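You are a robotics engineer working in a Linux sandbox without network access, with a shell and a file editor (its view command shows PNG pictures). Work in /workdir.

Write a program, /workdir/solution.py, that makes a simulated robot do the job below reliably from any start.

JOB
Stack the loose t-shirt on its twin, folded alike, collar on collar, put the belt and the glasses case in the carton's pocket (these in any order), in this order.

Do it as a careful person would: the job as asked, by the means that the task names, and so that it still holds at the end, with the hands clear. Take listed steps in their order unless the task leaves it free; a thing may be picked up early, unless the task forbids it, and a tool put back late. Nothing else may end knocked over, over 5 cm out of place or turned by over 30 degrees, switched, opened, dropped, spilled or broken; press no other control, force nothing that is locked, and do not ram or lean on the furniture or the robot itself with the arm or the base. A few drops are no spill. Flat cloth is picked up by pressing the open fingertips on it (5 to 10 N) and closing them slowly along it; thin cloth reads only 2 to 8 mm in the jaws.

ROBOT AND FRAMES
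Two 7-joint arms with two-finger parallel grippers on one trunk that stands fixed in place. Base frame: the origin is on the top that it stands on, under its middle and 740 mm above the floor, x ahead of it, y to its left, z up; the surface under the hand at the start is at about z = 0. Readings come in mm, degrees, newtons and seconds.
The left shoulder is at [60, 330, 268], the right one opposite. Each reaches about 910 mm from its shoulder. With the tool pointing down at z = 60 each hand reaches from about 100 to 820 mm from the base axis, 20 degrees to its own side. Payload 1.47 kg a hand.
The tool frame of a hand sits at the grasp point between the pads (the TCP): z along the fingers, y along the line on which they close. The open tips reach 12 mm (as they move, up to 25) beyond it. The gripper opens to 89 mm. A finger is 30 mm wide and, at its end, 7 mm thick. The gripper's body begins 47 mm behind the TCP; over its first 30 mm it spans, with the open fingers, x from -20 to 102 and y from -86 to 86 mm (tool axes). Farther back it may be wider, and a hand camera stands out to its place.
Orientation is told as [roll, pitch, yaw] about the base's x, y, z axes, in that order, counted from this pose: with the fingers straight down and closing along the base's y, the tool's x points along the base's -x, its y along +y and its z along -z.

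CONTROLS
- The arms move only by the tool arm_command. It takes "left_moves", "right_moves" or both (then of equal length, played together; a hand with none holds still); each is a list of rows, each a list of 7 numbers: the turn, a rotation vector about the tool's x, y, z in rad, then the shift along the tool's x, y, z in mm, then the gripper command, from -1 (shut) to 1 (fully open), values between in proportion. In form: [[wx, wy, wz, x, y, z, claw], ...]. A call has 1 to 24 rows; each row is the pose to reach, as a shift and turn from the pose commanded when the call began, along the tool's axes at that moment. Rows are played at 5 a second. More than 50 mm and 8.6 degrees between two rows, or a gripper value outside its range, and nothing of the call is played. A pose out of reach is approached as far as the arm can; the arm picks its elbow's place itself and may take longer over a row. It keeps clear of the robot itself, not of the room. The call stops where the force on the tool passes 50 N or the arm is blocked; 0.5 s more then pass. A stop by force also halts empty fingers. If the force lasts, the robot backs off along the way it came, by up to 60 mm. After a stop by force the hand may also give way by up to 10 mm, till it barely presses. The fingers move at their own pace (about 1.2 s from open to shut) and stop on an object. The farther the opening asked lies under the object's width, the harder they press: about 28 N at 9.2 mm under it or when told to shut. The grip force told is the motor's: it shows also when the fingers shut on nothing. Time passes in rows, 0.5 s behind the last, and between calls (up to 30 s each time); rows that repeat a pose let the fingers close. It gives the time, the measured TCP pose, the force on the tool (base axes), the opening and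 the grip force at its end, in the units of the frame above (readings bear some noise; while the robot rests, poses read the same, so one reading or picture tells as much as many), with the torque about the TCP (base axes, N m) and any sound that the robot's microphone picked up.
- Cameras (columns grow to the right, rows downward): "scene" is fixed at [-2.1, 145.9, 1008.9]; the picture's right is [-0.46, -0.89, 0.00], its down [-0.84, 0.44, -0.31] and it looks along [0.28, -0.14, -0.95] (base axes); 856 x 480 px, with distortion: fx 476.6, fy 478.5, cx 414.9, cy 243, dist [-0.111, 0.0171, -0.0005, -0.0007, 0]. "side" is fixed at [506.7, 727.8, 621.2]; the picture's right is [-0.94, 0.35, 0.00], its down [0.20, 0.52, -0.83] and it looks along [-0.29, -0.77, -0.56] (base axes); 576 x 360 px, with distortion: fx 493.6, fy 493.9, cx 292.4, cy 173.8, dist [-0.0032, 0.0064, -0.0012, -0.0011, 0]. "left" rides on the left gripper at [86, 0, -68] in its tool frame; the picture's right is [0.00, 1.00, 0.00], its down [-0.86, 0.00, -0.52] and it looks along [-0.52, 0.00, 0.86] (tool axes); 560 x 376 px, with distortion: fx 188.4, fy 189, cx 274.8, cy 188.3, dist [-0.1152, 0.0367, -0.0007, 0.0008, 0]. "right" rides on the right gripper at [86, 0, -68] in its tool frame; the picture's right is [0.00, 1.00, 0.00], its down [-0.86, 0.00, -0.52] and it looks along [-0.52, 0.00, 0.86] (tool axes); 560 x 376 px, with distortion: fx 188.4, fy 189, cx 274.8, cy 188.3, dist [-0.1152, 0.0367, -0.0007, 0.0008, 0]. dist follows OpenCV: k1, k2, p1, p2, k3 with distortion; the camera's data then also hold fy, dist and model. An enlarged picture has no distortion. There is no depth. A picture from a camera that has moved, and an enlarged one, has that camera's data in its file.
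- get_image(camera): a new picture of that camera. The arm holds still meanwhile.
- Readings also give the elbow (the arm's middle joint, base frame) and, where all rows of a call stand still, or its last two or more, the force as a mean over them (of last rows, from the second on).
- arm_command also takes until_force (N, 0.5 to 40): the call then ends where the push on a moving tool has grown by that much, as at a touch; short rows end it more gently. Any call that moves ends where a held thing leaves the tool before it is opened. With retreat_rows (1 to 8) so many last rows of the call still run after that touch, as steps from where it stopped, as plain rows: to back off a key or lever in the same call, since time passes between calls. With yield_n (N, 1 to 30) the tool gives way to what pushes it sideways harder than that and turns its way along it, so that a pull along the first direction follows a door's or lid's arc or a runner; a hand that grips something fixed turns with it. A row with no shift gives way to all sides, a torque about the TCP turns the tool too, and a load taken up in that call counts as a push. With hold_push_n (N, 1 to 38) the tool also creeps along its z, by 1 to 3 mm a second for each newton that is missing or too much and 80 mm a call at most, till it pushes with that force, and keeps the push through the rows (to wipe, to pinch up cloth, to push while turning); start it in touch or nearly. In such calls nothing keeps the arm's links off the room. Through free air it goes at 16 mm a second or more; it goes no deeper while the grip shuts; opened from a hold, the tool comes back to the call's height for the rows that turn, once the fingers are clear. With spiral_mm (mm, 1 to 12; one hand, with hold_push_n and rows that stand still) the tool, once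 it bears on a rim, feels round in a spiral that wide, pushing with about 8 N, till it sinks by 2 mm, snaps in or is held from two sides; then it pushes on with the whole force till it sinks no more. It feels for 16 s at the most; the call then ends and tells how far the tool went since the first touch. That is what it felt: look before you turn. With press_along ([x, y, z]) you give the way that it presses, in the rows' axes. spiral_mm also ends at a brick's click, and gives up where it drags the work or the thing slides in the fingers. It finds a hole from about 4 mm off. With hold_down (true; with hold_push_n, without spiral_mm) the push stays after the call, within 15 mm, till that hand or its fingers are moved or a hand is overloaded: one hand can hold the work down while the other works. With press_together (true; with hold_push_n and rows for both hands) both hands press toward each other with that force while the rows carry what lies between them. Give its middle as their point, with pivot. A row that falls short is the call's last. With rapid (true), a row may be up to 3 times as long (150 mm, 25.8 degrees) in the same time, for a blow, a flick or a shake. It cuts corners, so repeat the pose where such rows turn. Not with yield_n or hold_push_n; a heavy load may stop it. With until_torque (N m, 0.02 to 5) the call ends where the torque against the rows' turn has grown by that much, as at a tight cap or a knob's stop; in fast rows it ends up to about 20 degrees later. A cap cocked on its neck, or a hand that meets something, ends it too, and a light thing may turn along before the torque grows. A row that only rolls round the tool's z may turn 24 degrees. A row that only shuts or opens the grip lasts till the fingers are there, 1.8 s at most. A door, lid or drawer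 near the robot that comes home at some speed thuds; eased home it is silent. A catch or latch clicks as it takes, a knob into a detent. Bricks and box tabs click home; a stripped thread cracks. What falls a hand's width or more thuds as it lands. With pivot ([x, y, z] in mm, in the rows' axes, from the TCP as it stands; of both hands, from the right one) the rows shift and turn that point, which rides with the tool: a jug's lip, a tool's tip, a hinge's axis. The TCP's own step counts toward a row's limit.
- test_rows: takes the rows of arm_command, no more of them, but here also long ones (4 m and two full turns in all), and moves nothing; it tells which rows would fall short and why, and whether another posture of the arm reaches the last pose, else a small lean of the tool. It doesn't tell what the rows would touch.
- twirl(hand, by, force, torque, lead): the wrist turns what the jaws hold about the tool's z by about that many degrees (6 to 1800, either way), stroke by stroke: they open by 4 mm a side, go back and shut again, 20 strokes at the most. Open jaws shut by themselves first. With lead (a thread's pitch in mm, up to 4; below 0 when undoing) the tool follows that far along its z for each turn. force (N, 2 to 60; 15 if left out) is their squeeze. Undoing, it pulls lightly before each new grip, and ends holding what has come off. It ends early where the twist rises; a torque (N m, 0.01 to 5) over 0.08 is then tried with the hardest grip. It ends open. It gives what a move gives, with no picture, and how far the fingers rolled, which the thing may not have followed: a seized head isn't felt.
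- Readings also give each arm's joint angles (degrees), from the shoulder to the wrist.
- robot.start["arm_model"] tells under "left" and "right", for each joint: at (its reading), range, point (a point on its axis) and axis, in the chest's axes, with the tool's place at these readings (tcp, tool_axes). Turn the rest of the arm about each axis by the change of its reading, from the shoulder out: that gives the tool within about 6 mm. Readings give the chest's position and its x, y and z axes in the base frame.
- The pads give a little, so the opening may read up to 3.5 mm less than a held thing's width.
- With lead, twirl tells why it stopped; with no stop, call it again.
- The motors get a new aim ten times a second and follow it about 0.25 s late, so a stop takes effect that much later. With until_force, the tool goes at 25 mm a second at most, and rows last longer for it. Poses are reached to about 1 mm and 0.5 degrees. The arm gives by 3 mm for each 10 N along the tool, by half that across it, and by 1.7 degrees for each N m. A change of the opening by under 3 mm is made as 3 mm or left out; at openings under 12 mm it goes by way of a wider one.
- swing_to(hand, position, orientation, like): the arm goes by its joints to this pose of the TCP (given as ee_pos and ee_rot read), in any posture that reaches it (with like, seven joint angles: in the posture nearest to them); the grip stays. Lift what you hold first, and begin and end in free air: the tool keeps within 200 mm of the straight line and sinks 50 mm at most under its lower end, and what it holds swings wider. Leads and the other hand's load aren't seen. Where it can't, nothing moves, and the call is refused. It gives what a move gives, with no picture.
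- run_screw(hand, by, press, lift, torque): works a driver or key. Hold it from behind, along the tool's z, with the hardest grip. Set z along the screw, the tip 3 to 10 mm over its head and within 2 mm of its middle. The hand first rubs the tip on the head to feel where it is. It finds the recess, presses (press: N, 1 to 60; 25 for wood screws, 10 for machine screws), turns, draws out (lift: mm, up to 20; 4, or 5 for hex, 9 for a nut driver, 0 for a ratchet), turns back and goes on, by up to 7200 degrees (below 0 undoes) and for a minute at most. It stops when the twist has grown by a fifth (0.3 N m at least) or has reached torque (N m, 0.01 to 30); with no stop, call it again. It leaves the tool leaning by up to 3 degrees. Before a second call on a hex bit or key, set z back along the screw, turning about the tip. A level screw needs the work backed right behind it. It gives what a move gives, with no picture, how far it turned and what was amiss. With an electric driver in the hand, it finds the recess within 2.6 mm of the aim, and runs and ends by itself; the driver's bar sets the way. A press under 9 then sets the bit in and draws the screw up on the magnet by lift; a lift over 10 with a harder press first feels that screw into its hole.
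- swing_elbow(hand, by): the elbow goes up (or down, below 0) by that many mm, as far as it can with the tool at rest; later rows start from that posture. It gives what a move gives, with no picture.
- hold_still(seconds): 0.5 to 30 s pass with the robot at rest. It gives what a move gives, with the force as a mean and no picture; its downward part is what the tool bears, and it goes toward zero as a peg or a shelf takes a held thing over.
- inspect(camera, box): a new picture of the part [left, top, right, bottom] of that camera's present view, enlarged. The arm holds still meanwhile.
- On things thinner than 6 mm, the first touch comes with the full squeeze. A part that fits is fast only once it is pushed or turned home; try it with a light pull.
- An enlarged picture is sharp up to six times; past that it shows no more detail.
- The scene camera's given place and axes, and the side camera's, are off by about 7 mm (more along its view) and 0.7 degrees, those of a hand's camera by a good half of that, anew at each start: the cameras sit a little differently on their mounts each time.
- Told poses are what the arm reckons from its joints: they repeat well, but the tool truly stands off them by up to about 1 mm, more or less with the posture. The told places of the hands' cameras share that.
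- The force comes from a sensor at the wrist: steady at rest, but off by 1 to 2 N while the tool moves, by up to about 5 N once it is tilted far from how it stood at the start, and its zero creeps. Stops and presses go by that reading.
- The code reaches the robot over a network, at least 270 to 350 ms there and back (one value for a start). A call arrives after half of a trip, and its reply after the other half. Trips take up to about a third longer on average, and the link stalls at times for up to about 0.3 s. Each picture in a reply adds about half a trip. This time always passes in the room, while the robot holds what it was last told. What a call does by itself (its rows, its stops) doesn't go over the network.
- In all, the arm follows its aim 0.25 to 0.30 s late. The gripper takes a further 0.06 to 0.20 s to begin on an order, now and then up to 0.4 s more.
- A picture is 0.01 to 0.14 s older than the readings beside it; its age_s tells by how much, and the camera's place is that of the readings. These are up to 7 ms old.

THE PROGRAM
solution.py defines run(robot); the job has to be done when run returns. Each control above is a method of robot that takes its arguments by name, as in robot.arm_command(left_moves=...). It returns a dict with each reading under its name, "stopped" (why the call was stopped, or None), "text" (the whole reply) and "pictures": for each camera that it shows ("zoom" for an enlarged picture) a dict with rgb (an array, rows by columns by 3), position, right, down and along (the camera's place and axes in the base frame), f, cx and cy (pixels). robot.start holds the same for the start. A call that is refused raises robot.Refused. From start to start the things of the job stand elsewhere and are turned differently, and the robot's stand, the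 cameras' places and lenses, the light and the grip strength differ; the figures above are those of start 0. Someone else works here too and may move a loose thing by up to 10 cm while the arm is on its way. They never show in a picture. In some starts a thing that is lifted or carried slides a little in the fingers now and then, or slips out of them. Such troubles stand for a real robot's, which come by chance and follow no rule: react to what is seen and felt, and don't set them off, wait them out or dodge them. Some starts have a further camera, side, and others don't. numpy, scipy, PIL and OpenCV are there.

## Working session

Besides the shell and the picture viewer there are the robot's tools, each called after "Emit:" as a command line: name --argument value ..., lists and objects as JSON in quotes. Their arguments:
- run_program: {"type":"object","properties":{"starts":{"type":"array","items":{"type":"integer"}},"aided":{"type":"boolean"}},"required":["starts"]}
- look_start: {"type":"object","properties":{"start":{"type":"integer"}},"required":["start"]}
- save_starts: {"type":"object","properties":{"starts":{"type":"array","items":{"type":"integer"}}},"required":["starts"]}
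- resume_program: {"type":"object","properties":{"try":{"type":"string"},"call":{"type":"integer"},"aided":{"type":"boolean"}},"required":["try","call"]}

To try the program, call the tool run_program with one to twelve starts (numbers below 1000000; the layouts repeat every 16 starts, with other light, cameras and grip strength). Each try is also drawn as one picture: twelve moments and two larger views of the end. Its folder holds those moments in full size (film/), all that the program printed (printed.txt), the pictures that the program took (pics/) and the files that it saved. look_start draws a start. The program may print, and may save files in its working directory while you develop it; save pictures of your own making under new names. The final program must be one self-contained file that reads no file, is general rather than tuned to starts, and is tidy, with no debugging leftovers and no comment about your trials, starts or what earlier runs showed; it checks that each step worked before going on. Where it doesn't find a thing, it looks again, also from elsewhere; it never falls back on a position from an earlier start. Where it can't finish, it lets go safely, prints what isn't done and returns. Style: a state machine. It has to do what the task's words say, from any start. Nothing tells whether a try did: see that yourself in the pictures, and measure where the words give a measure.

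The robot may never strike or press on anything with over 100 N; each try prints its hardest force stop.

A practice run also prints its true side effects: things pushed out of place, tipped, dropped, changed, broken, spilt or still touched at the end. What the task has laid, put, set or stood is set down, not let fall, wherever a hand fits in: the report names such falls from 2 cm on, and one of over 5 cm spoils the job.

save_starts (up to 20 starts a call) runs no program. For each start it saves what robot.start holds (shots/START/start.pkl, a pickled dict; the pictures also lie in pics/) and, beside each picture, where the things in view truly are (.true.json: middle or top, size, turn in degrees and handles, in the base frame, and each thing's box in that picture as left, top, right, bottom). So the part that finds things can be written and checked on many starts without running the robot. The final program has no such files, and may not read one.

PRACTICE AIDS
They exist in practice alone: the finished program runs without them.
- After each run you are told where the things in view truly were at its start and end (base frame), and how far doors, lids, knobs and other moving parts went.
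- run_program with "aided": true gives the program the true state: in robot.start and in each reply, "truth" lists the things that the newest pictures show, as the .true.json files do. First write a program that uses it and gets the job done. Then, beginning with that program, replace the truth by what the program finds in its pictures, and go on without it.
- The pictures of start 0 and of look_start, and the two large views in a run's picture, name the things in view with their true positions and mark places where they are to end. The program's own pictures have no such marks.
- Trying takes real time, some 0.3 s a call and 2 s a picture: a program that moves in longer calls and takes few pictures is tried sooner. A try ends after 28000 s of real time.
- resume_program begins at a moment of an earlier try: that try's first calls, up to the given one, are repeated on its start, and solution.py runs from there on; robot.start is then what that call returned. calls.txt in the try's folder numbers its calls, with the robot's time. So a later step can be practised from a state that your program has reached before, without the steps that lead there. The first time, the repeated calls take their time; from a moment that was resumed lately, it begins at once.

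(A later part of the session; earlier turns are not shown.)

```bash
cd /workdir; cat dev/job.py
```

```text
CARTON = np.array([281.0, 324.0])
RIM = 45.0
POCKET_INSET = 43.0
HALF_BODY = 159.0
POSTS = [(np.array([0.0, 0.0]), 45), (np.array([60.0, 330.0]), 55)]
PARK = {"left": (380, 440, 300), "right": (380, -470, 300)}
LOOKOUTS = [(500, 330), (450, -100), (450, 620), (330, 100)]
CREASE_AT_SLEEVE, CREASE_AT_HEM = 93, 82
SHAPES = [((285, 345), (122e3, 150e3)), ((210, 266), (92e3, 120e3)), ((130, 215), (60e3, 88e3))]
SHOULDERS_APART = 132
PRINT_TO_COLLAR = 126
MOST_STEPS, MOST_MISHAPS = 100, 7


class Case:
    """Too wide for the fingers to follow into the pocket: held high near one end, it lands on the other end."""
    name, find = "glasses case", staticmethod(find_case)
    length, width, height = 125, 50, 36
    grip, off_middle, dip, release = 16.5, 35, 12, 38
    slot, pocket_yaw = 58, 180

    @staticmethod
    def holds(seen):
        return [(seen.angle + turn, end * tilt) for turn in (0, 180) for end in (1, -1) for tilt in (12, 20, 28)]


class Belt:
    """Held across its middle, with the fingers in line with the pocket."""
    name, find = "belt", staticmethod(find_belt)
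    length, width, height = 55, 55, 25
    grip, off_middle, dip, release = 5, 0, 0, 8
    slot, pocket_yaw = -70, 90

    @staticmethod
    def holds(seen):
        return [(yaw, tilt) for yaw in range(0, 360, 30) for tilt in (0, 9, 18)]


class Eye:
    """A hand's camera."""

    def __init__(self, arms, hand):
        self.arms, self.hand = arms, hand
        self.lens = arms.robot.start["pictures"][hand]
        self.white = table_colour(self.lens["rgb"])
        self.bias = np.zeros(3)

    @staticmethod
    def pose(spot, yaw=180, lean=15, height=480):
        lean = lean * heading(yaw + 180)
        turn = rotation(yaw, lean)
        return dict(tip=at(spot, height) - turn @ CAMERA_AT + TIP * turn[:, 2], yaw=yaw, lean=lean)

    def go(self, spot, **pose):
        """Takes the camera over a spot, and the other hand out of the way."""
        self.arms.rise(HANDS, 150)
        paths = {h: [dict(tip=PARK[h], yaw=180, lean=(0, 0))] for h in HANDS if norm(self.arms.tip(h) - PARK[h]) > 20}
        self.arms.move({**paths, self.hand: [dict(self.pose(spot, **pose), opening=88)]})

    def plan(self, camera, middle, half, z):
        shift = at(Frame((0, 0), self.arms.state[self.hand][3]).point(*self.bias[:2]), self.bias[2])
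        return Plan(dict(camera, position=camera["position"] - shift), self.white, middle, half, z)

    def wide(self):
        return self.arms.robot.get_image(camera=self.hand)["pictures"][self.hand]

    def close(self, middle, half, z):
        place, turn = self.arms.measured(self.hand)
        right, down, along = CAMERA_AXES @ turn.T
        camera = dict(self.lens, position=place + turn @ CAMERA_AT, right=right, down=down, along=along)
        pixels = project(camera, [at(middle + np.multiply(half, (a, b)), z) for a in (-1, 0, 1) for b in (-1, 0, 1)])
        size = self.lens["rgb"].shape[1::-1]
        box = [int(v) for v in np.clip([pixels.min(0), pixels.max(0)], 0, size).ravel()]
        return self.plan(self.arms.robot.inspect(camera=self.hand, box=box)["pictures"]["zoom"], middle, half, z)


class Shirt(Frame):
    """The loose shirt as it lies, seen from the middle of its far edge."""

    def __init__(self, plan, outline, angle):
        ahead = outline @ heading(angle)
        end = Box(outline[ahead > ahead.max() - 200], angle)
        ahead = outline @ end.ahead
        end = Box(outline[ahead > ahead.max() - 200], angle)
        super().__init__(end.point(end.size[0] / 2 - 2, 0), end.angle)
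        self.outline, self.width = outline, end.size[1]
        self.length = -self.local(outline)[:, 0].min() - 2
        self.area = area(outline)
        self.print_up = (plan.sail & plan.within(outline)).sum() > 150

    def edge(self, back, side):
        """How far the cloth reaches to that side, so far behind the far edge."""
        local = self.local(self.outline)
        return (side * local[np.abs(local[:, 0] + back) < 12, 1]).max()

    def middle(self, back):
        return self.point(-back, (self.edge(back, 1) - self.edge(back, -1)) / 2)

    def neck(self):
        """The middle between the collar's two tips, which stand out at the near end."""
        hull = cv2.convexHull(self.outline.astype(np.float32))[:, 0]
        spans = [(a + b) / 2 for a, b in zip(hull, np.roll(hull, 1, axis=0))
                 if 70 < norm(a - b) < 125 and self.local([a, b])[:, 0].max() < 35 - self.length
                 and abs(self.local((a + b) / 2)[1]) < 70]
        return max(spans, key=lambda p: np.linalg.norm(self.outline - p, axis=1).min(), default=None)

    def centre(self, side):
        """Moves the frame onto the shirt's own middle line, going by the neck and a side that is not folded yet."""
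        waist = self.point(-60, side * (self.edge(60, side) - HALF_BODY))
        neck = self.neck()
        LOG("neck", None if neck is None else self.local(neck))
        turn = 0 if neck is None else np.clip(bearing(waist - neck) - self.angle, -5, 5)
        super().__init__(waist + 60 * heading(self.angle + turn), self.angle + turn)

    def sides_folded(self):
        """How many sides are folded in; None unless the shirt lies smooth and face down."""
        if self.print_up or not 400 < self.length < 465:
            return None
        hem = self.edge(25, 1) + self.edge(25, -1)
        for count, (widths, areas) in enumerate(SHAPES):
            if widths[0] < hem < widths[1] and areas[0] < self.area < areas[1]:
                return count

    def hem_corners(self):
        angle = 0
        for _ in range(3):
            left, right = (self.outline[np.argmax(self.outline @ heading(angle + turn))] for turn in (45, -45))
            angle = bearing(left - right) - 90
        return left, right

    def shows_hem(self):
        left, right = self.hem_corners()
        local = Frame((left + right) / 2, bearing(left - right) - 90).local(self.outline)
        edge = local[(local[:, 0] > -60) & (np.abs(local[:, 1]) < 110), 0]
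        return 265 < norm(left - right) < 350 and len(edge) > 150 and np.abs(edge).max() < 30 and self.area > 60000


class Job:
    """The state machine: each state does a step, checks it and returns the next state."""

    def __init__(self, robot):
        self.robot = robot
        self.arms = Arms(robot)
        self.eyes = {h: Eye(self.arms, h) for h in HANDS}
        self.eye = self.eyes["left"]
        self.mishaps = (Trouble, robot.Refused, IndexError, ValueError)
        self.visits = Counter()
        self.carton = self.home = self.twin_place = self.twin_size = None
        self.low = self.lane = self.line = self.side = None
        self.plan = self.shirt = self.shirt_at = self.kind = self.thing = self.tilt = None
        self.shirt_angle = 0
        self.open_out = self.spread
        self.laid = self.stacked = self.neat = False
        self.stowed = {}

    # Finding things

    def search(self, find, z, spots=LOOKOUTS, **pose):
        for spot in spots:
            self.eye.go(spot, **pose)
            found = find(self.eye.plan(self.eye.wide(), (370, 150), (350, 700), z))
            if found is not None:
                return found
        raise Trouble("found nothing from any lookout")

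    def see_carton(self, **pose):
        """Looks at the carton closely, and for it if it is not where it was."""
        for _ in range(2):
            self.eye.go(self.carton.origin, **pose)
            self.plan = self.eye.close(self.carton.origin, (215, 235), RIM)
            carton = find_carton(self.plan)
            if carton is not None:
                self.carton = carton
                return carton
            self.carton = self.search(find_carton, RIM)
        raise Trouble("the carton is not seen whole")

    def loose_cloth(self, plan):
        for outline in plan.outlines(plan.shirt, 8000):
            if self.carton.gap(outline).max() > 0:
                return outline

    def survey(self):
        self.arms.swing("right", PARK["right"], 180)
        self.arms.swing("left", **self.eye.pose(LOOKOUTS[0]))
        self.eye.white = table_colour(self.eye.wide()["rgb"])
        self.carton = self.search(find_carton, RIM)
        return self.calibrate

    def calibrate(self):
        """Two looks with the hand turned half round show the camera's error, and cancel it."""
        self.eye.bias[:] = 0
        first, second = self.see_carton(yaw=270), self.see_carton(yaw=90)
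        error = Frame((0, 0), 90).local(second.origin - first.origin) / 2
        scale = (first.size + second.size).sum() / (2 * CARTON.sum())
        if norm(error) > 25:
            raise Trouble("the carton moved between two looks")
        self.eye.bias[:] = [*error, (scale - 1) * (480 - RIM)]
        self.home = self.see_carton().origin
        twins = [o for o in self.plan.outlines(self.plan.shirt, 25000) if self.carton.gap(o).max() < 0]
        if not twins:
            raise Trouble("no folded shirt in the carton")
        twin = Box(self.home + (twins[0] - self.home) * (480 - 20) / (480 - RIM))
        self.twin_place, self.twin_size = self.carton.local(twin.origin), twin.size
        return self.find_room

    def find_room(self):
        """Finds the shirt and the free lane between the carton and whatever stands to its right."""
        heap = self.search(self.loose_cloth, 15, [(450, self.carton.origin[1] - 400), *LOOKOUTS])
        self.shirt_at = heap.mean(0)
        high = self.carton.outline[:, 1].min()
        self.eye.go((480, high - 270), lean=25)
        picture = self.eye.wide()
        self.arms.wall = find_wall(self.eye.plan(picture, (730, high - 270), (120, 250), 0))
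        plan = self.eye.plan(picture, (420, high - 340), (230, 320), 25)
        others = plan.outlines(plan.coloured & (Box(heap).gap(plan.xy) > 20), 1000, join=5, trim=7)
        low = max([high - 600] + [o[:, 1].max() for o in others if o[:, 1].max() < heap[:, 1].min()])
        self.lane = np.clip(0, low + min(265, (high - low) / 2), high - min(265, (high - low) / 2))
        self.low, self.side = max(low, self.lane - 265), 1 if self.lane < -50 else -1
        self.line = min(high - 125, -55) if self.side > 0 else max(low + 150, min(15, high - 270))
        LOG("room", self.arms.wall, low, high, self.lane, self.side, self.line, "bias", self.eye.bias, self.twin_place, self.twin_size)
        return self.read_shirt

    def read_shirt(self):
        """Looks how the shirt lies, and picks the step that comes next."""
        for _ in range(2):
            self.eye.go((min(self.shirt_at[0], 480), self.shirt_at[1]))
            self.plan = self.eye.close(self.shirt_at, (290, 320), 4)
            outline = self.loose_cloth(self.plan)
            if outline is not None and self.plan.whole(outline):
                break
            outline = self.search(self.loose_cloth, 4)
            self.shirt_at = outline.mean(0)
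        self.shirt = shirt = Shirt(self.plan, outline, self.shirt_angle)
        self.shirt_at = Box(outline).origin
        LOG("shirt", "x", shirt.origin, shirt.angle, "L", shirt.length, "W", shirt.width, "A", shirt.area, shirt.print_up, shirt.shows_hem(),
            [[int(shirt.edge(b, s)) for s in (1, -1)] for b in (20, shirt.length / 2, shirt.length - 50)])
        for h in HANDS:
            self.arms.straighten(h)
        folded = shirt.sides_folded()
        if folded is not None:
            self.open_out = self.draw_out
            return (self.fold_first_side, self.fold_second_side, self.fetch_carton)[folded]
        if shirt.shows_hem():
            return self.turn_over if shirt.print_up and shirt.length > 400 else self.flatten
        return self.open_out

    # Laying the shirt out

    def tip_of(self, angle):
        """A place just inside the corner of the cloth that reaches farthest that way, with room for the fingers."""
        cloth = self.plan.xy[self.plan.within(self.shirt.outline)]
        cloth = cloth[(self.carton.gap(cloth) > 32) & (cloth[:, 1] > self.low + 25) & (cloth[:, 0] < self.arms.wall - 50)]
        corner = cloth[np.argmax(cloth @ heading(angle))]
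        return cloth[np.linalg.norm(cloth - corner, axis=1) < 30].mean(0)

    def spread(self):
        """Takes the two ends that lie farthest apart: the cuffs of the heap, or the ends of a trailed shirt."""
        angle = max(range(20, 161, 2), key=lambda a: np.ptp(self.shirt.outline @ heading(a)))
        self.stretch(self.tip_of(angle - 19), self.tip_of(angle + 199))
        self.open_out = self.spread_from_cuff
        return self.read_shirt

    def spread_from_cuff(self):
        """Held by a cuff and the opposite hem corner, the shirt trails its other cuff, nearer to that corner."""
        left, right, cuff = self.tip_of(115), self.tip_of(-115), self.tip_of(0)
        self.stretch(*((cuff, right) if norm(cuff - left) < norm(cuff - right) else (left, cuff)))
        return self.read_shirt

    def stretch(self, left, right):
        """Lifts the shirt by two places, pulls it taut between them and draws it out toward the robot."""
        arms = self.arms
        LOG("cuffs", left, right)
        grip = {"left": arms.grip_pose("left", left, 45), "right": arms.grip_pose("right", right, 0)}
        arms.move({"left": [dict(tip=(380, left[1] + 180, 230), yaw=grip["left"][0], lean=(0, 0))],
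                   "right": [dict(tip=at(right - 50, 200), yaw=grip["right"][0], lean=(0, 0))]})
        arms.pinch({"right": (right, *grip["right"], None)}, 36)
        if norm(left - right) < 270 and right[1] > self.lane - 150:
            arms.carry({"right": [dict(tip=at(right - (20, 90), 25), lean=(0, 0))]})
        arms.pinch({"left": (left, *grip["left"], None)}, 36)
        self.open_out = self.draw_out

        def pair(x, half, z):
            return {h: dict(tip=(x, self.lane + SIDE[h] * half, z), yaw=90 * SIDE[h], lean=(0, 0)) for h in HANDS}

        half = max(144, norm(left - right) // 16 * 8)
        arms.carry({h: [dict(tip=at(arms.tip(h), 100)), pair(520, half, 270)[h], pair(560, half, 340)[h]] for h in HANDS})
        while half < 250 and arms.tension() < (2.5 if half < 208 else 0.6):
            half += 8
            arms.carry({h: [pair(560, half, 340)[h]] for h in HANDS})
        LOG("half", half, arms.tension())
        half = min(half - 2 - arms.tension(), 230)
        way = [(560, 340), (635, 320), (635, 265), (505, 145), (395, 55), (305, 13)]
        arms.carry({h: [pair(x, half, z)[h] for x, z in way] for h in HANDS})
        arms.let_go(HANDS, 30, 150)
        self.shirt_at, self.shirt_angle = np.array([420, self.lane]), 0

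    def trail(self, h):
        """Hangs the shirt from one hand and trails it across the free lane, toward that hand's side."""
        high = min(self.lane + 265, self.carton.outline[:, 1].min())
        middle, half = (self.low + high) / 2, (high - self.low) / 2
        start = np.array([510, middle - SIDE[h] * max(half - 160, 0)])
        end = np.array([290, middle + SIDE[h] * (half - 50)])
        way = [at(self.arms.tip(h), 525), *[at(start, 525)] * 6]
< truncated lines 307-434 >
...["left"], 24, 130)
        self.see_carton()

    def fetch_carton(self):
        """Draws the carton nearer if the right hand could not reach the pile."""
        self.see_carton()
        room = self.carton.outline[:, 1].min() - self.shirt.outline[:, 1].max() - 18
        excess = min(self.twin().origin[1] - 270, room)
        if excess > 35:
            self.slide_carton(self.carton.origin - (0, excess))
            return self.read_shirt
        return self.lift_strip

    def lift_strip(self):
        """Pinches the shoulders side by side and lifts them until the strip hangs."""
        arms, shirt = self.arms, self.shirt
        collar, neck = shirt.middle(shirt.length - 60), shirt.neck()
        collar = shirt.point(-shirt.length, shirt.local(collar if neck is None else (collar + neck) / 2)[1])
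        strip = Frame(collar, bearing(shirt.middle(100) - collar))

        def over(h, ahead, z, aside=0):
            place = strip.point(ahead, SIDE[h] * (SHOULDERS_APART / 2 + aside))
            return dict(tip=at(place, z), yaw=self.abreast(h, place, strip.angle), lean=(0, 0))

        grip = {h: over(h, 38, 0) for h in HANDS}
        for h in HANDS:
            arms.swing(h, **over(h, 38, 150, 60))
        arms.pinch({h: (grip[h]["tip"][:2], grip[h]["yaw"], np.zeros(2), strip.ahead) for h in HANDS}, 56, 8, 5)
        way = [(80, 70), (186, 215), (284, 380), (294, 450)]
        arms.carry({h: [over(h, *point) for point in way] for h in HANDS}, 35)
        self.visits["land_strip"] = self.visits["stroke"] = self.visits["pat"] = 0
        return self.land_strip

    def over_pile(self, *way):
        """Paths for both hands, side by side over the twin. way: points of (ahead, height, lean, farther apart)."""
        twin = self.twin()

        def over(h, ahead, z, lean=0, aside=0):
            return dict(tip=at(twin.point(ahead, SIDE[h] * (SHOULDERS_APART / 2 + aside)), z),
                        yaw=twin.angle - 90 * SIDE[h], lean=lean * twin.ahead)

        return {h: [over(h, *point) for point in way] for h in HANDS}

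    def land_strip(self):
        """Trails the strip's lower half onto the twin, at a shallow slope so that its flaps stay shut."""
        self.arms.carry(self.over_pile(*[(90, 445)] * 10), 25)
        self.arms.carry(self.over_pile((90, 402), (42, 388), (-16, 358), (-67, 320), (-92, 288), (-106, 216)), 25)
        return self.check_landing

    def check_landing(self):
        """A flap that has fallen open makes the hem too wide; then the strip goes up again."""
        twin, reach = self.twin(), []
        for h in HANDS:
            plan = self.eyes[h].close(twin.point(45, 0), (110, 160), 32)
            cloth = twin.local(plan.outlines(plan.shirt, 5000)[0])
            reach.append((SIDE[h] * cloth[cloth[:, 0] > 0, 1]).max())
        over = np.array(reach) - self.twin_size[1] / 2
        LOG("landing", over)
        if (over.max() > 14 or over.sum() > 18) and self.visits["land_strip"] < 3:
            self.arms.carry(self.over_pile((-50, 300), (50, 400), (90, 445)))
            return self.land_strip
        return self.fold_over

    def fold_over(self):
        """Folds the upper half over the lower one, which brings the collar onto the twin's."""
        self.laid = True
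        self.arms.carry(self.over_pile((-58, 188), (-16, 150), (5, 102, 7), (24, 52, 14)), 25)
        self.arms.slide_off(HANDS, self.twin().ahead, 30, 40, 14)
        return self.stroke

    def stroke(self):
        """Turns a collar that has curled back forward again, passing just above the cloth that lies flat."""
        self.arms.move({h: [dict(above, opening=0), {}, behind]
                        for h, (above, behind) in self.over_pile((-5, 110, 10), (0, 60, 10)).items()})
        self.arms.move(self.over_pile((85, 60, 14), (115, 75, 14)), 15)
        self.arms.move(self.over_pile((115, 120), (30, 230, 0, 60)))
        return self.check_stack

    def check_stack(self):
        """The pile has to be of the twin's size, with the print on top and the collar lying out flat."""
        self.see_carton()
        plan, twin = self.plan, self.twin()
        outline = plan.outlines(plan.shirt, 20000)[0]
        local = twin.local(outline)
        over, larger = (np.abs(local) - self.twin_size / 2).max(), (np.ptp(local, axis=0) - self.twin_size).max()
        sail = plan.xy[plan.sail & plan.within(outline)]
        neck = Shirt(plan, outline, twin.angle + 180).neck()
        curl = np.inf if neck is None or len(sail) < 150 else PRINT_TO_COLLAR - (neck - sail.mean(0)) @ twin.ahead
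        LOG("stack over", np.array([local.max(0), -local.min(0)]) - self.twin_size / 2, "sail", twin.local(sail.mean(0)) + (19, 0) if len(sail) else None, curl, "\ntips", None if neck is None else twin.local(neck))
        if over < 45 and curl > 6 and self.visits["stroke"] < 2:
            for h, (above,) in self.over_pile((30, 230, 0, 60)).items():
                self.arms.swing(h, **above)
            return self.stroke
        if over < 45 and not self.visits["pat"]:
            return self.pat
        self.neat = curl < 10 and over < 25 and larger < 32
        AFTER(self)
        self.stacked = self.neat or self.visits["take_back"] >= 2
        return self.return_carton

    def pat(self):
        """Pats the pile flat along its middle, its fold and its shoulders."""
        arms, twin = self.arms, self.twin()
        for ahead, opening in ((40, 0), (10, 0), (-20, 0), (-50, 0), (-90, 0), (-90, 88), (30, 88)):
            above = dict(tip=at(twin.point(ahead, 0), 85), yaw=twin.angle + 180, lean=(0, 0), opening=opening)
            arms.move({"left": [above, {}, {}]})
            arms.feel_down("left", 10, 8)
            arms.rise(["left"], 85)
        return self.check_stack

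    def return_carton(self):
        if norm(self.carton.origin - self.home) > 15:
            self.see_carton()
            self.slide_carton(self.home)
            return self.return_carton
        if not self.stacked:
            return self.take_back if self.laid else self.read_shirt
        return self.check_pocket if self.kind else self.find_thing

    # Filling the pocket

    def find_thing(self):
        self.arms.inner = 118
        self.kind = next(kind for kind in (Case, Belt) if kind not in self.stowed)
        y = self.carton.origin[1]
        spots = [(350, y - 60), (330, y - 260), (330, y + 120), (480, y - 100), (450, y - 450)]
        self.thing = self.search(self.kind.find, 0.6 * self.kind.height, spots, lean=0)
        return self.approach

    def holding(self, middle, yaw, height, dip=0):
        """The hand's pose that puts the thing there, so high above the table."""
        end = np.sign(self.tilt)
        return dict(tip=at(middle - end * self.kind.off_middle * heading(yaw), self.kind.grip + height), yaw=yaw,
                    lean=(self.tilt - end * dip) * heading(yaw))

    def awkwardness(self, hold):
        """How badly a hold suits: for its lean, its turn and what stands round the thing."""
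        yaw, tilt = hold
        hand = Frame(self.thing.origin - np.sign(tilt) * self.kind.off_middle * heading(yaw), yaw)
        body = np.array([hand.point(a - 1.5 * tilt, b) for a in (-20, 20) for b in (-86, 0, 86)]
                        + [hand.point(-102 - 1.5 * tilt, b) for b in (-22, 22)])
        fingers = np.array([hand.point(a, b) for a in (-15, 15) for b in (-52, 52)])
        room = min(*(np.linalg.norm(body - post, axis=1).min() - radius for post, radius in POSTS),
                   self.carton.gap(fingers).min() + 10, 25)
        lean = self.arms.lean("left", at(hand.origin, 10), yaw, tilt * hand.ahead)
        turn = abs(wrap(yaw - self.arms.azimuth("left", hand.origin) - 180))
        return abs(tilt) / 2 + turn / 15 - room + 20 * norm(lean - tilt * hand.ahead)

    def slot(self):
        """The middle of the longer free stretch of the pocket."""
        for other, place in self.stowed.items():
            end = -1 if place > 0 else 1
            return (place + end * other.length / 2 + end * (CARTON[0] / 2 - 5)) / 2
        return self.kind.slot

    def way_to_pocket(self, yaw):
        """Round the arm's base and along the pocket, as low as the rim and the pile allow."""
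        arms, pocket = self.arms, self.pocket()
        base, slot = arms.shoulder["left"][:2], pocket.point(self.slot(), 0)
        gate = pocket.point(-CARTON[0] / 2 - 30, 0)
        yaws = arms.unwound("left", self.thing.origin, yaw), arms.unwound("left", slot, pocket.angle + self.kind.pocket_yaw)
        ends = [(norm(p - base), bearing(p - base), turn) for p, turn in zip((self.thing.origin, gate), yaws)]
        way = [(base + radius * heading(azimuth), turn) for radius, azimuth, turn in np.linspace(*ends, 6)]
        pile = Box([self.twin().point(*(self.twin_size / 2 * (a, b))) for a in (-1, 1) for b in (-1, 1)])
        near_pile = any(pile.gap(p) < self.kind.length / 2 + 20 for p, _ in way[:-1])
        return [self.holding(p, turn, 90 if near_pile else 60) for p, turn in way] + [self.holding(slot, yaws[1], 60)]

    def approach(self):
        """Finds a hold that the arm can keep all the way, and goes over the thing."""
        arms, xy = self.arms, self.thing.origin
        arms.swing("left", (340, 320, 280), 180)
        outward = heading(arms.azimuth("left", xy))
        for yaw, self.tilt in sorted(self.kind.holds(self.thing), key=self.awkwardness)[:8]:
            hover = [self.holding(arms.shoulder["left"][:2] + 260 * outward, yaw, 170),
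                     dict(self.holding(xy, yaw, 100), opening=88)]
            LOG("try", yaw, self.tilt, self.awkwardness((yaw, self.tilt)))
            if arms.can({"left": hover + [self.holding(xy - 10 * outward, yaw, 0)] * 4 + self.way_to_pocket(yaw)}):
                arms.move({"left": hover})
                return self.grasp
        raise Trouble("the %s is out of reach" % self.kind.name)

    def grasp(self):
        arms, kind = self.arms, self.kind
        seen = kind.find(self.eye.close(self.thing.origin, (130, 130), 0.85 * kind.height))
        if seen is None or norm(seen.origin - self.thing.origin) > 20:
            return self.find_thing
        LOG("hover", seen.origin, seen.angle, seen.size, seen.origin - self.thing.origin)
        self.thing, yaw = seen, arms.state["left"][3]
        if kind is Case:
            yaw += wrap(seen.angle - yaw, 180)
        arms.move({"left": [dict(self.holding(seen.origin, yaw, 40), opening=kind.width + 24)]})
        if arms.feel_down("left", kind.grip) > kind.grip + 5:
            raise Trouble("the fingers met something on the way down")
        arms.go("left", opening=0)
        self.check_grip()
        return self.stow

    def check_grip(self):
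        if not 0.6 * self.kind.width < self.arms.opening("left") < self.kind.width + 9:
            raise Trouble("the %s is not in the fingers" % self.kind.name)

    def stow(self):
        arms, kind = self.arms, self.kind
        way = self.way_to_pocket(arms.state["left"][3])
        for leg in way[:1], way[1:-1], way[-1:]:
            arms.move({"left": leg}, 25)
            self.check_grip()
        arms.move({"left": [self.holding(self.pocket().point(self.slot(), 0), way[-1]["yaw"], 60, kind.dip)]})
        z = arms.feel_down("left", kind.release - 2, 4)
        LOG("set down at", z - kind.release)
        if kind.release + 5 < z < kind.release + 25:
            z = arms.feel_down("left", kind.release, 10)
            LOG("then at", z - kind.release)
        if z > kind.release + 18:
            arms.move({"left": way[::-1]}, 25)
            raise Trouble("the %s does not go into the pocket" % kind.name)
        arms.let_go(["left"], arms.opening("left") + 7, 150)
        return self.check_pocket

    def check_pocket(self):
        self.see_carton()
        self.stowed = {}
        for kind in (Case, Belt):
            seen = kind.find(self.plan)
            if seen is not None:
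                along, across = self.pocket().local(seen.origin)
                LOG(kind.name, along, across, seen.size, seen.angle)
                if abs(along) < (CARTON[0] - kind.length) / 2 + 5 and abs(across) < 22:
                    self.stowed[kind] = along
        return None if len(self.stowed) == 2 else self.find_thing

    # Trouble

    def put_cloth_down(self):
        """If the shirt is in the air, one hand lets go and the other trails it back onto the table."""
        arms = self.arms
        for h, other in HANDS, HANDS[::-1]:
            if arms.holds_cloth(h) and arms.tip(h)[2] > 100:
                arms.go(other, opening=44)
                self.park(other)
                arms.resync(h)
                self.trail(h)

    def park(self, h):
        arms = self.arms
        if arms.state[h][6] < 1:
            if arms.opening(h) > 0.9:
                with suppress(Trouble, self.robot.Refused):
                    arms.feel_down(h, 8)
            arms.let_go([h], min(arms.opening(h) + 8, 88) if arms.opening(h) > 20 else 40, 60)
        arms.rise([h], 170)
        if norm(arms.tip(h) - PARK[h]) > 20:
            arms.swing(h, PARK[h], 180)

    def clear_hands(self):
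        """Sets down whatever is held, lets go and takes both hands out of the way."""
        steps = [(self.arms.rejoin, h) for h in HANDS]
        if self.shirt is not None and not self.laid:
            steps += [(self.put_cloth_down,)] * 2
        for step, *arguments in steps + [(self.park, h) for h in HANDS * 2]:
            with suppress(Trouble, self.robot.Refused):
                step(*arguments)

    def recover(self):
        self.clear_hands()
        if self.lane is None:
            return self.survey
        if self.laid and not self.stacked:
            return self.check_stack
        return self.return_carton

    def finish(self):
        """Leaves the hands clear and the carton in its place, and tells what is not done."""
        self.clear_hands()
        if self.home is not None and norm(self.carton.origin - self.home) > 15:
            with suppress(*self.mishaps):
                self.see_carton()
                self.slide_carton(self.home)
            self.clear_hands()
        if not self.neat:
            print("Not done: the t-shirt is not stacked neatly on its twin.")
        for kind in (Case, Belt):
            if kind not in self.stowed:
                print("Not done: the %s is not in the pocket." % kind.name)

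    def run(self):
        state = self.survey
        for _ in range(MOST_STEPS):
            if state is None or self.visits["recover"] > MOST_MISHAPS:
                break
            LOG("==", state.__name__)
            self.visits[state.__name__] += 1
            try:
                state = state()
            except self.mishaps as mishap:
                print("%s: %s" % (state.__name__, mishap))
                LOG("TROUBLE", repr(mishap))
                state = self.recover
        LOG("== finish")
        self.finish()
```

```bash
cd /workdir; sed -n 300,440p dev/job.py
```

```text
    def trail(self, h):
        """Hangs the shirt from one hand and trails it across the free lane, toward that hand's side."""
        high = min(self.lane + 265, self.carton.outline[:, 1].min())
        middle, half = (self.low + high) / 2, (high - self.low) / 2
        start = np.array([510, middle - SIDE[h] * max(half - 160, 0)])
        end = np.array([290, middle + SIDE[h] * (half - 50)])
        way = [at(self.arms.tip(h), 525), *[at(start, 525)] * 6]
        way += [at(start + (end - start) * part, z) for part, z in ((0.33, 390), (0.75, 60), (1, 20))]
        self.arms.carry({h: [dict(tip=tip, yaw=180, lean=(0, 0)) for tip in way]})
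        self.arms.let_go([h], 36, 150)
        self.shirt_at, self.shirt_angle = (start + end) / 2, 0

    def pick_and_trail(self, h, place, then, top=3):
        arms = self.arms
        yaw, lean = arms.grip_pose(h, place, 0)
        self.park("right" if h == "left" else "left")
        arms.go(h, at(place - (40, 0), 200), yaw=yaw, lean=(0, 0))
        arms.pinch({h: (place, yaw, lean, None)}, 36, top=top)
        self.open_out, self.laid = then, False
        arms.carry({h: [dict(tip=at(arms.tip(h), 120), lean=(0, 0))]})
        self.trail(h)
        return self.read_shirt

    def draw_out(self):
        """Trails a tangled shirt by its far end, so that it lies stretched from one corner to the opposite one."""
        h = "left" if self.tip_of(0)[1] > self.shirt_at[1] else "right"
        return self.pick_and_trail(h, self.tip_of(45 * SIDE[h]), self.spread)

    def turn_over(self):
        """With its left hem corner trailed to the right, the shirt gets spread out the other way up."""
        return self.pick_and_trail("right", self.tip_of(45), self.spread)

    def take_back(self):
        """Takes a shirt that does not lie neatly off its twin again."""
        return self.pick_and_trail("left", self.twin().point(40, 40), self.draw_out, RIM)

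    def flatten(self):
        """Hangs the shirt from its hem corners and lays it face down, collar first."""
        arms = self.arms
        left, right = self.shirt.hem_corners()
        hem = Frame((left + right) / 2, bearing(left - right) - 90)
        half = norm(left - right) / 2 - 19
        place = {h: hem.point(-12, SIDE[h] * half) for h in HANDS}
        grip = {h: arms.grip_pose(h, place[h], hem.angle) for h in HANDS}
        arms.move({h: [dict(tip=at(place[h] - (40, 0), 170), yaw=grip[h][0], lean=(0, 0))] for h in HANDS})
        arms.pinch({h: (place[h], *grip[h], None) for h in HANDS}, 30)
        self.open_out = self.spread
        angle = np.clip(-self.lane / 10, -20, 20)
        bed = Frame((605, self.lane + 4.4 * angle), angle)

        def over(h, ahead, z):
            return dict(tip=at(bed.point(ahead, SIDE[h] * half), z), yaw=grip[h][0] + angle - hem.angle)

        arms.carry({h: [dict(tip=at(place[h] - (60, 0), 130), lean=(0, 0)), over(h, -230, 380), over(h, -280, 465)]
                    for h in HANDS})
        arms.carry({h: [over(h, -470, 455)] * 9 for h in HANDS})
        way = [(-380, 390), (-200, 205), (-95, 95), (-35, 30), (-18, 20)]
        arms.carry({h: [over(h, ahead, z) for ahead, z in way] for h in HANDS})
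        arms.let_go(HANDS)
        self.shirt_at, self.shirt_angle = bed.point(-200, 0), angle
        return self.read_shirt

    # Folding

    def fold_side(self, side, holds, bed=None):
        """Folds one side over; with bed, draws the shirt there first. holds: hand -> (distance from the hem, crease)."""
        arms, body = self.arms, self.shirt
        place = {h: body.point(-back, side * min(body.edge(back, side) - 11, 200)) for h, (back, _) in holds.items()}
        grip = {h: arms.grip_pose(h, place[h], body.angle + 90) for h in HANDS}
        for h in HANDS:
            if h == "right":
                arms.swing(h, (min(place[h][0], 450), place[h][1] - 30, 230), grip[h][0])
            arms.go(h, at(place[h] - (20, 0), 170), yaw=grip[h][0], lean=(0, 0))
        arms.pinch({h: (place[h], *grip[h], -side * body.left) for h in HANDS}, 34)
        held = {h: body.local(arms.tip(h)) for h in HANDS}
        if bed:
            drawn = {h: bed.point(*held[h]) - side * bed.left * 22 for h in HANDS}
            arms.carry({h: [dict(tip=at(arms.tip(h), 23), lean=(0, 0)),
                            dict(tip=at((arms.tip(h)[:2] + drawn[h]) / 2, 58)),
                            dict(tip=at(drawn[h], 58), yaw=grip[h][0] + bed.angle - body.angle)] for h in HANDS}, 20)
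            body = Frame(bed.point(0, -side * 14), bed.angle)
        paths = {}
        for h, (_, crease) in holds.items():
            start, end = body.point(*held[h]), body.point(held[h][0], side * (2 * crease + 20) - held[h][1])
            lean = grip[h][1] * (bed is None)
            height, last = max(0.8 * (abs(held[h][1]) - crease), 0 if bed else 40), 15 + 0.2 * norm(lean)
            paths[h] = [dict(tip=at(start + (end - start) * (1 - np.cos(np.pi * p)) / 2, height * np.sin(np.pi * p) + 5 + (last - 5) * p),
                             lean=lean - side * body.left * 16 * p) for p in np.arange(4 if bed else 1, 9) / 8]
        arms.carry(paths, 25)
        self.shirt_at, self.shirt_angle = body.point(-215, 0), body.angle
        arms.slide_off(HANDS, -side * body.left, 26, 42, 0)
        return self.read_shirt

    def fold_first_side(self):
        near, far = HANDS[::-1] if self.side > 0 else HANDS
        self.shirt.centre(self.side)
        bed = Frame((min(610, self.arms.wall - 75), self.line), 0)
        holds = {near: (self.shirt.length - 92, CREASE_AT_SLEEVE), far: (20, CREASE_AT_HEM)}
        return self.fold_side(self.side, holds, bed)

    def fold_second_side(self):
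        """Makes up for half of what the first side came out too wide or too narrow."""
        shirt = self.shirt
        near, far = HANDS[::-1] if self.side > 0 else HANDS
        shirt.centre(-self.side)
        folded = [shirt.edge(back, self.side) for back in (shirt.length - 92, 60)]
        LOG("first fold at", np.array(folded))
        more = np.clip(np.subtract((CREASE_AT_SLEEVE, CREASE_AT_HEM + 4), folded), -12, 12) / 2
        holds = {near: (shirt.length - 92, CREASE_AT_SLEEVE + more[0]), far: (20, CREASE_AT_HEM + more[1])}
        return self.fold_side(-self.side, holds)

    def abreast(self, h, xy, angle):
        """The yaw that turns the hand's camera away from the other hand."""
        azimuth = self.arms.azimuth(h, xy)
        return azimuth + SIDE[h] * min((SIDE[h] * (angle - azimuth) - 180) % 360 + 90, 338)

    # Stacking

    def pocket(self):
        return Frame(self.carton.point(0, POCKET_INSET - CARTON[1] / 2), self.carton.angle)

    def twin(self):
        return Frame(self.carton.point(*self.twin_place), self.carton.angle)

    def slide_carton(self, goal):
        """Slides the carton by the outer wall of its pocket."""
        arms = self.arms
        wall, shift = self.carton.point(0, 2 - CARTON[1] / 2), goal - self.carton.origin
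        arms.move({"left": [dict(tip=at(wall, 150), yaw=self.carton.angle + 180, lean=(0, 0), opening=30)]})
        if arms.feel_down("left", 20) > 26:
            raise Trouble("the fingers did not get round the carton's wall")
        arms.go("left", opening=0)
        arms.go("left", at(wall + shift, 20), step=20)
        self.carton.origin = goal
        arms.let_go(["left"], 24, 130)
        self.see_carton()

    def fetch_carton(self):
        """Draws the carton nearer if the right hand could not reach the pile."""
        self.see_carton()
        room = self.carton.outline[:, 1].min() - self.shirt.outline[:, 1].max() - 18
```

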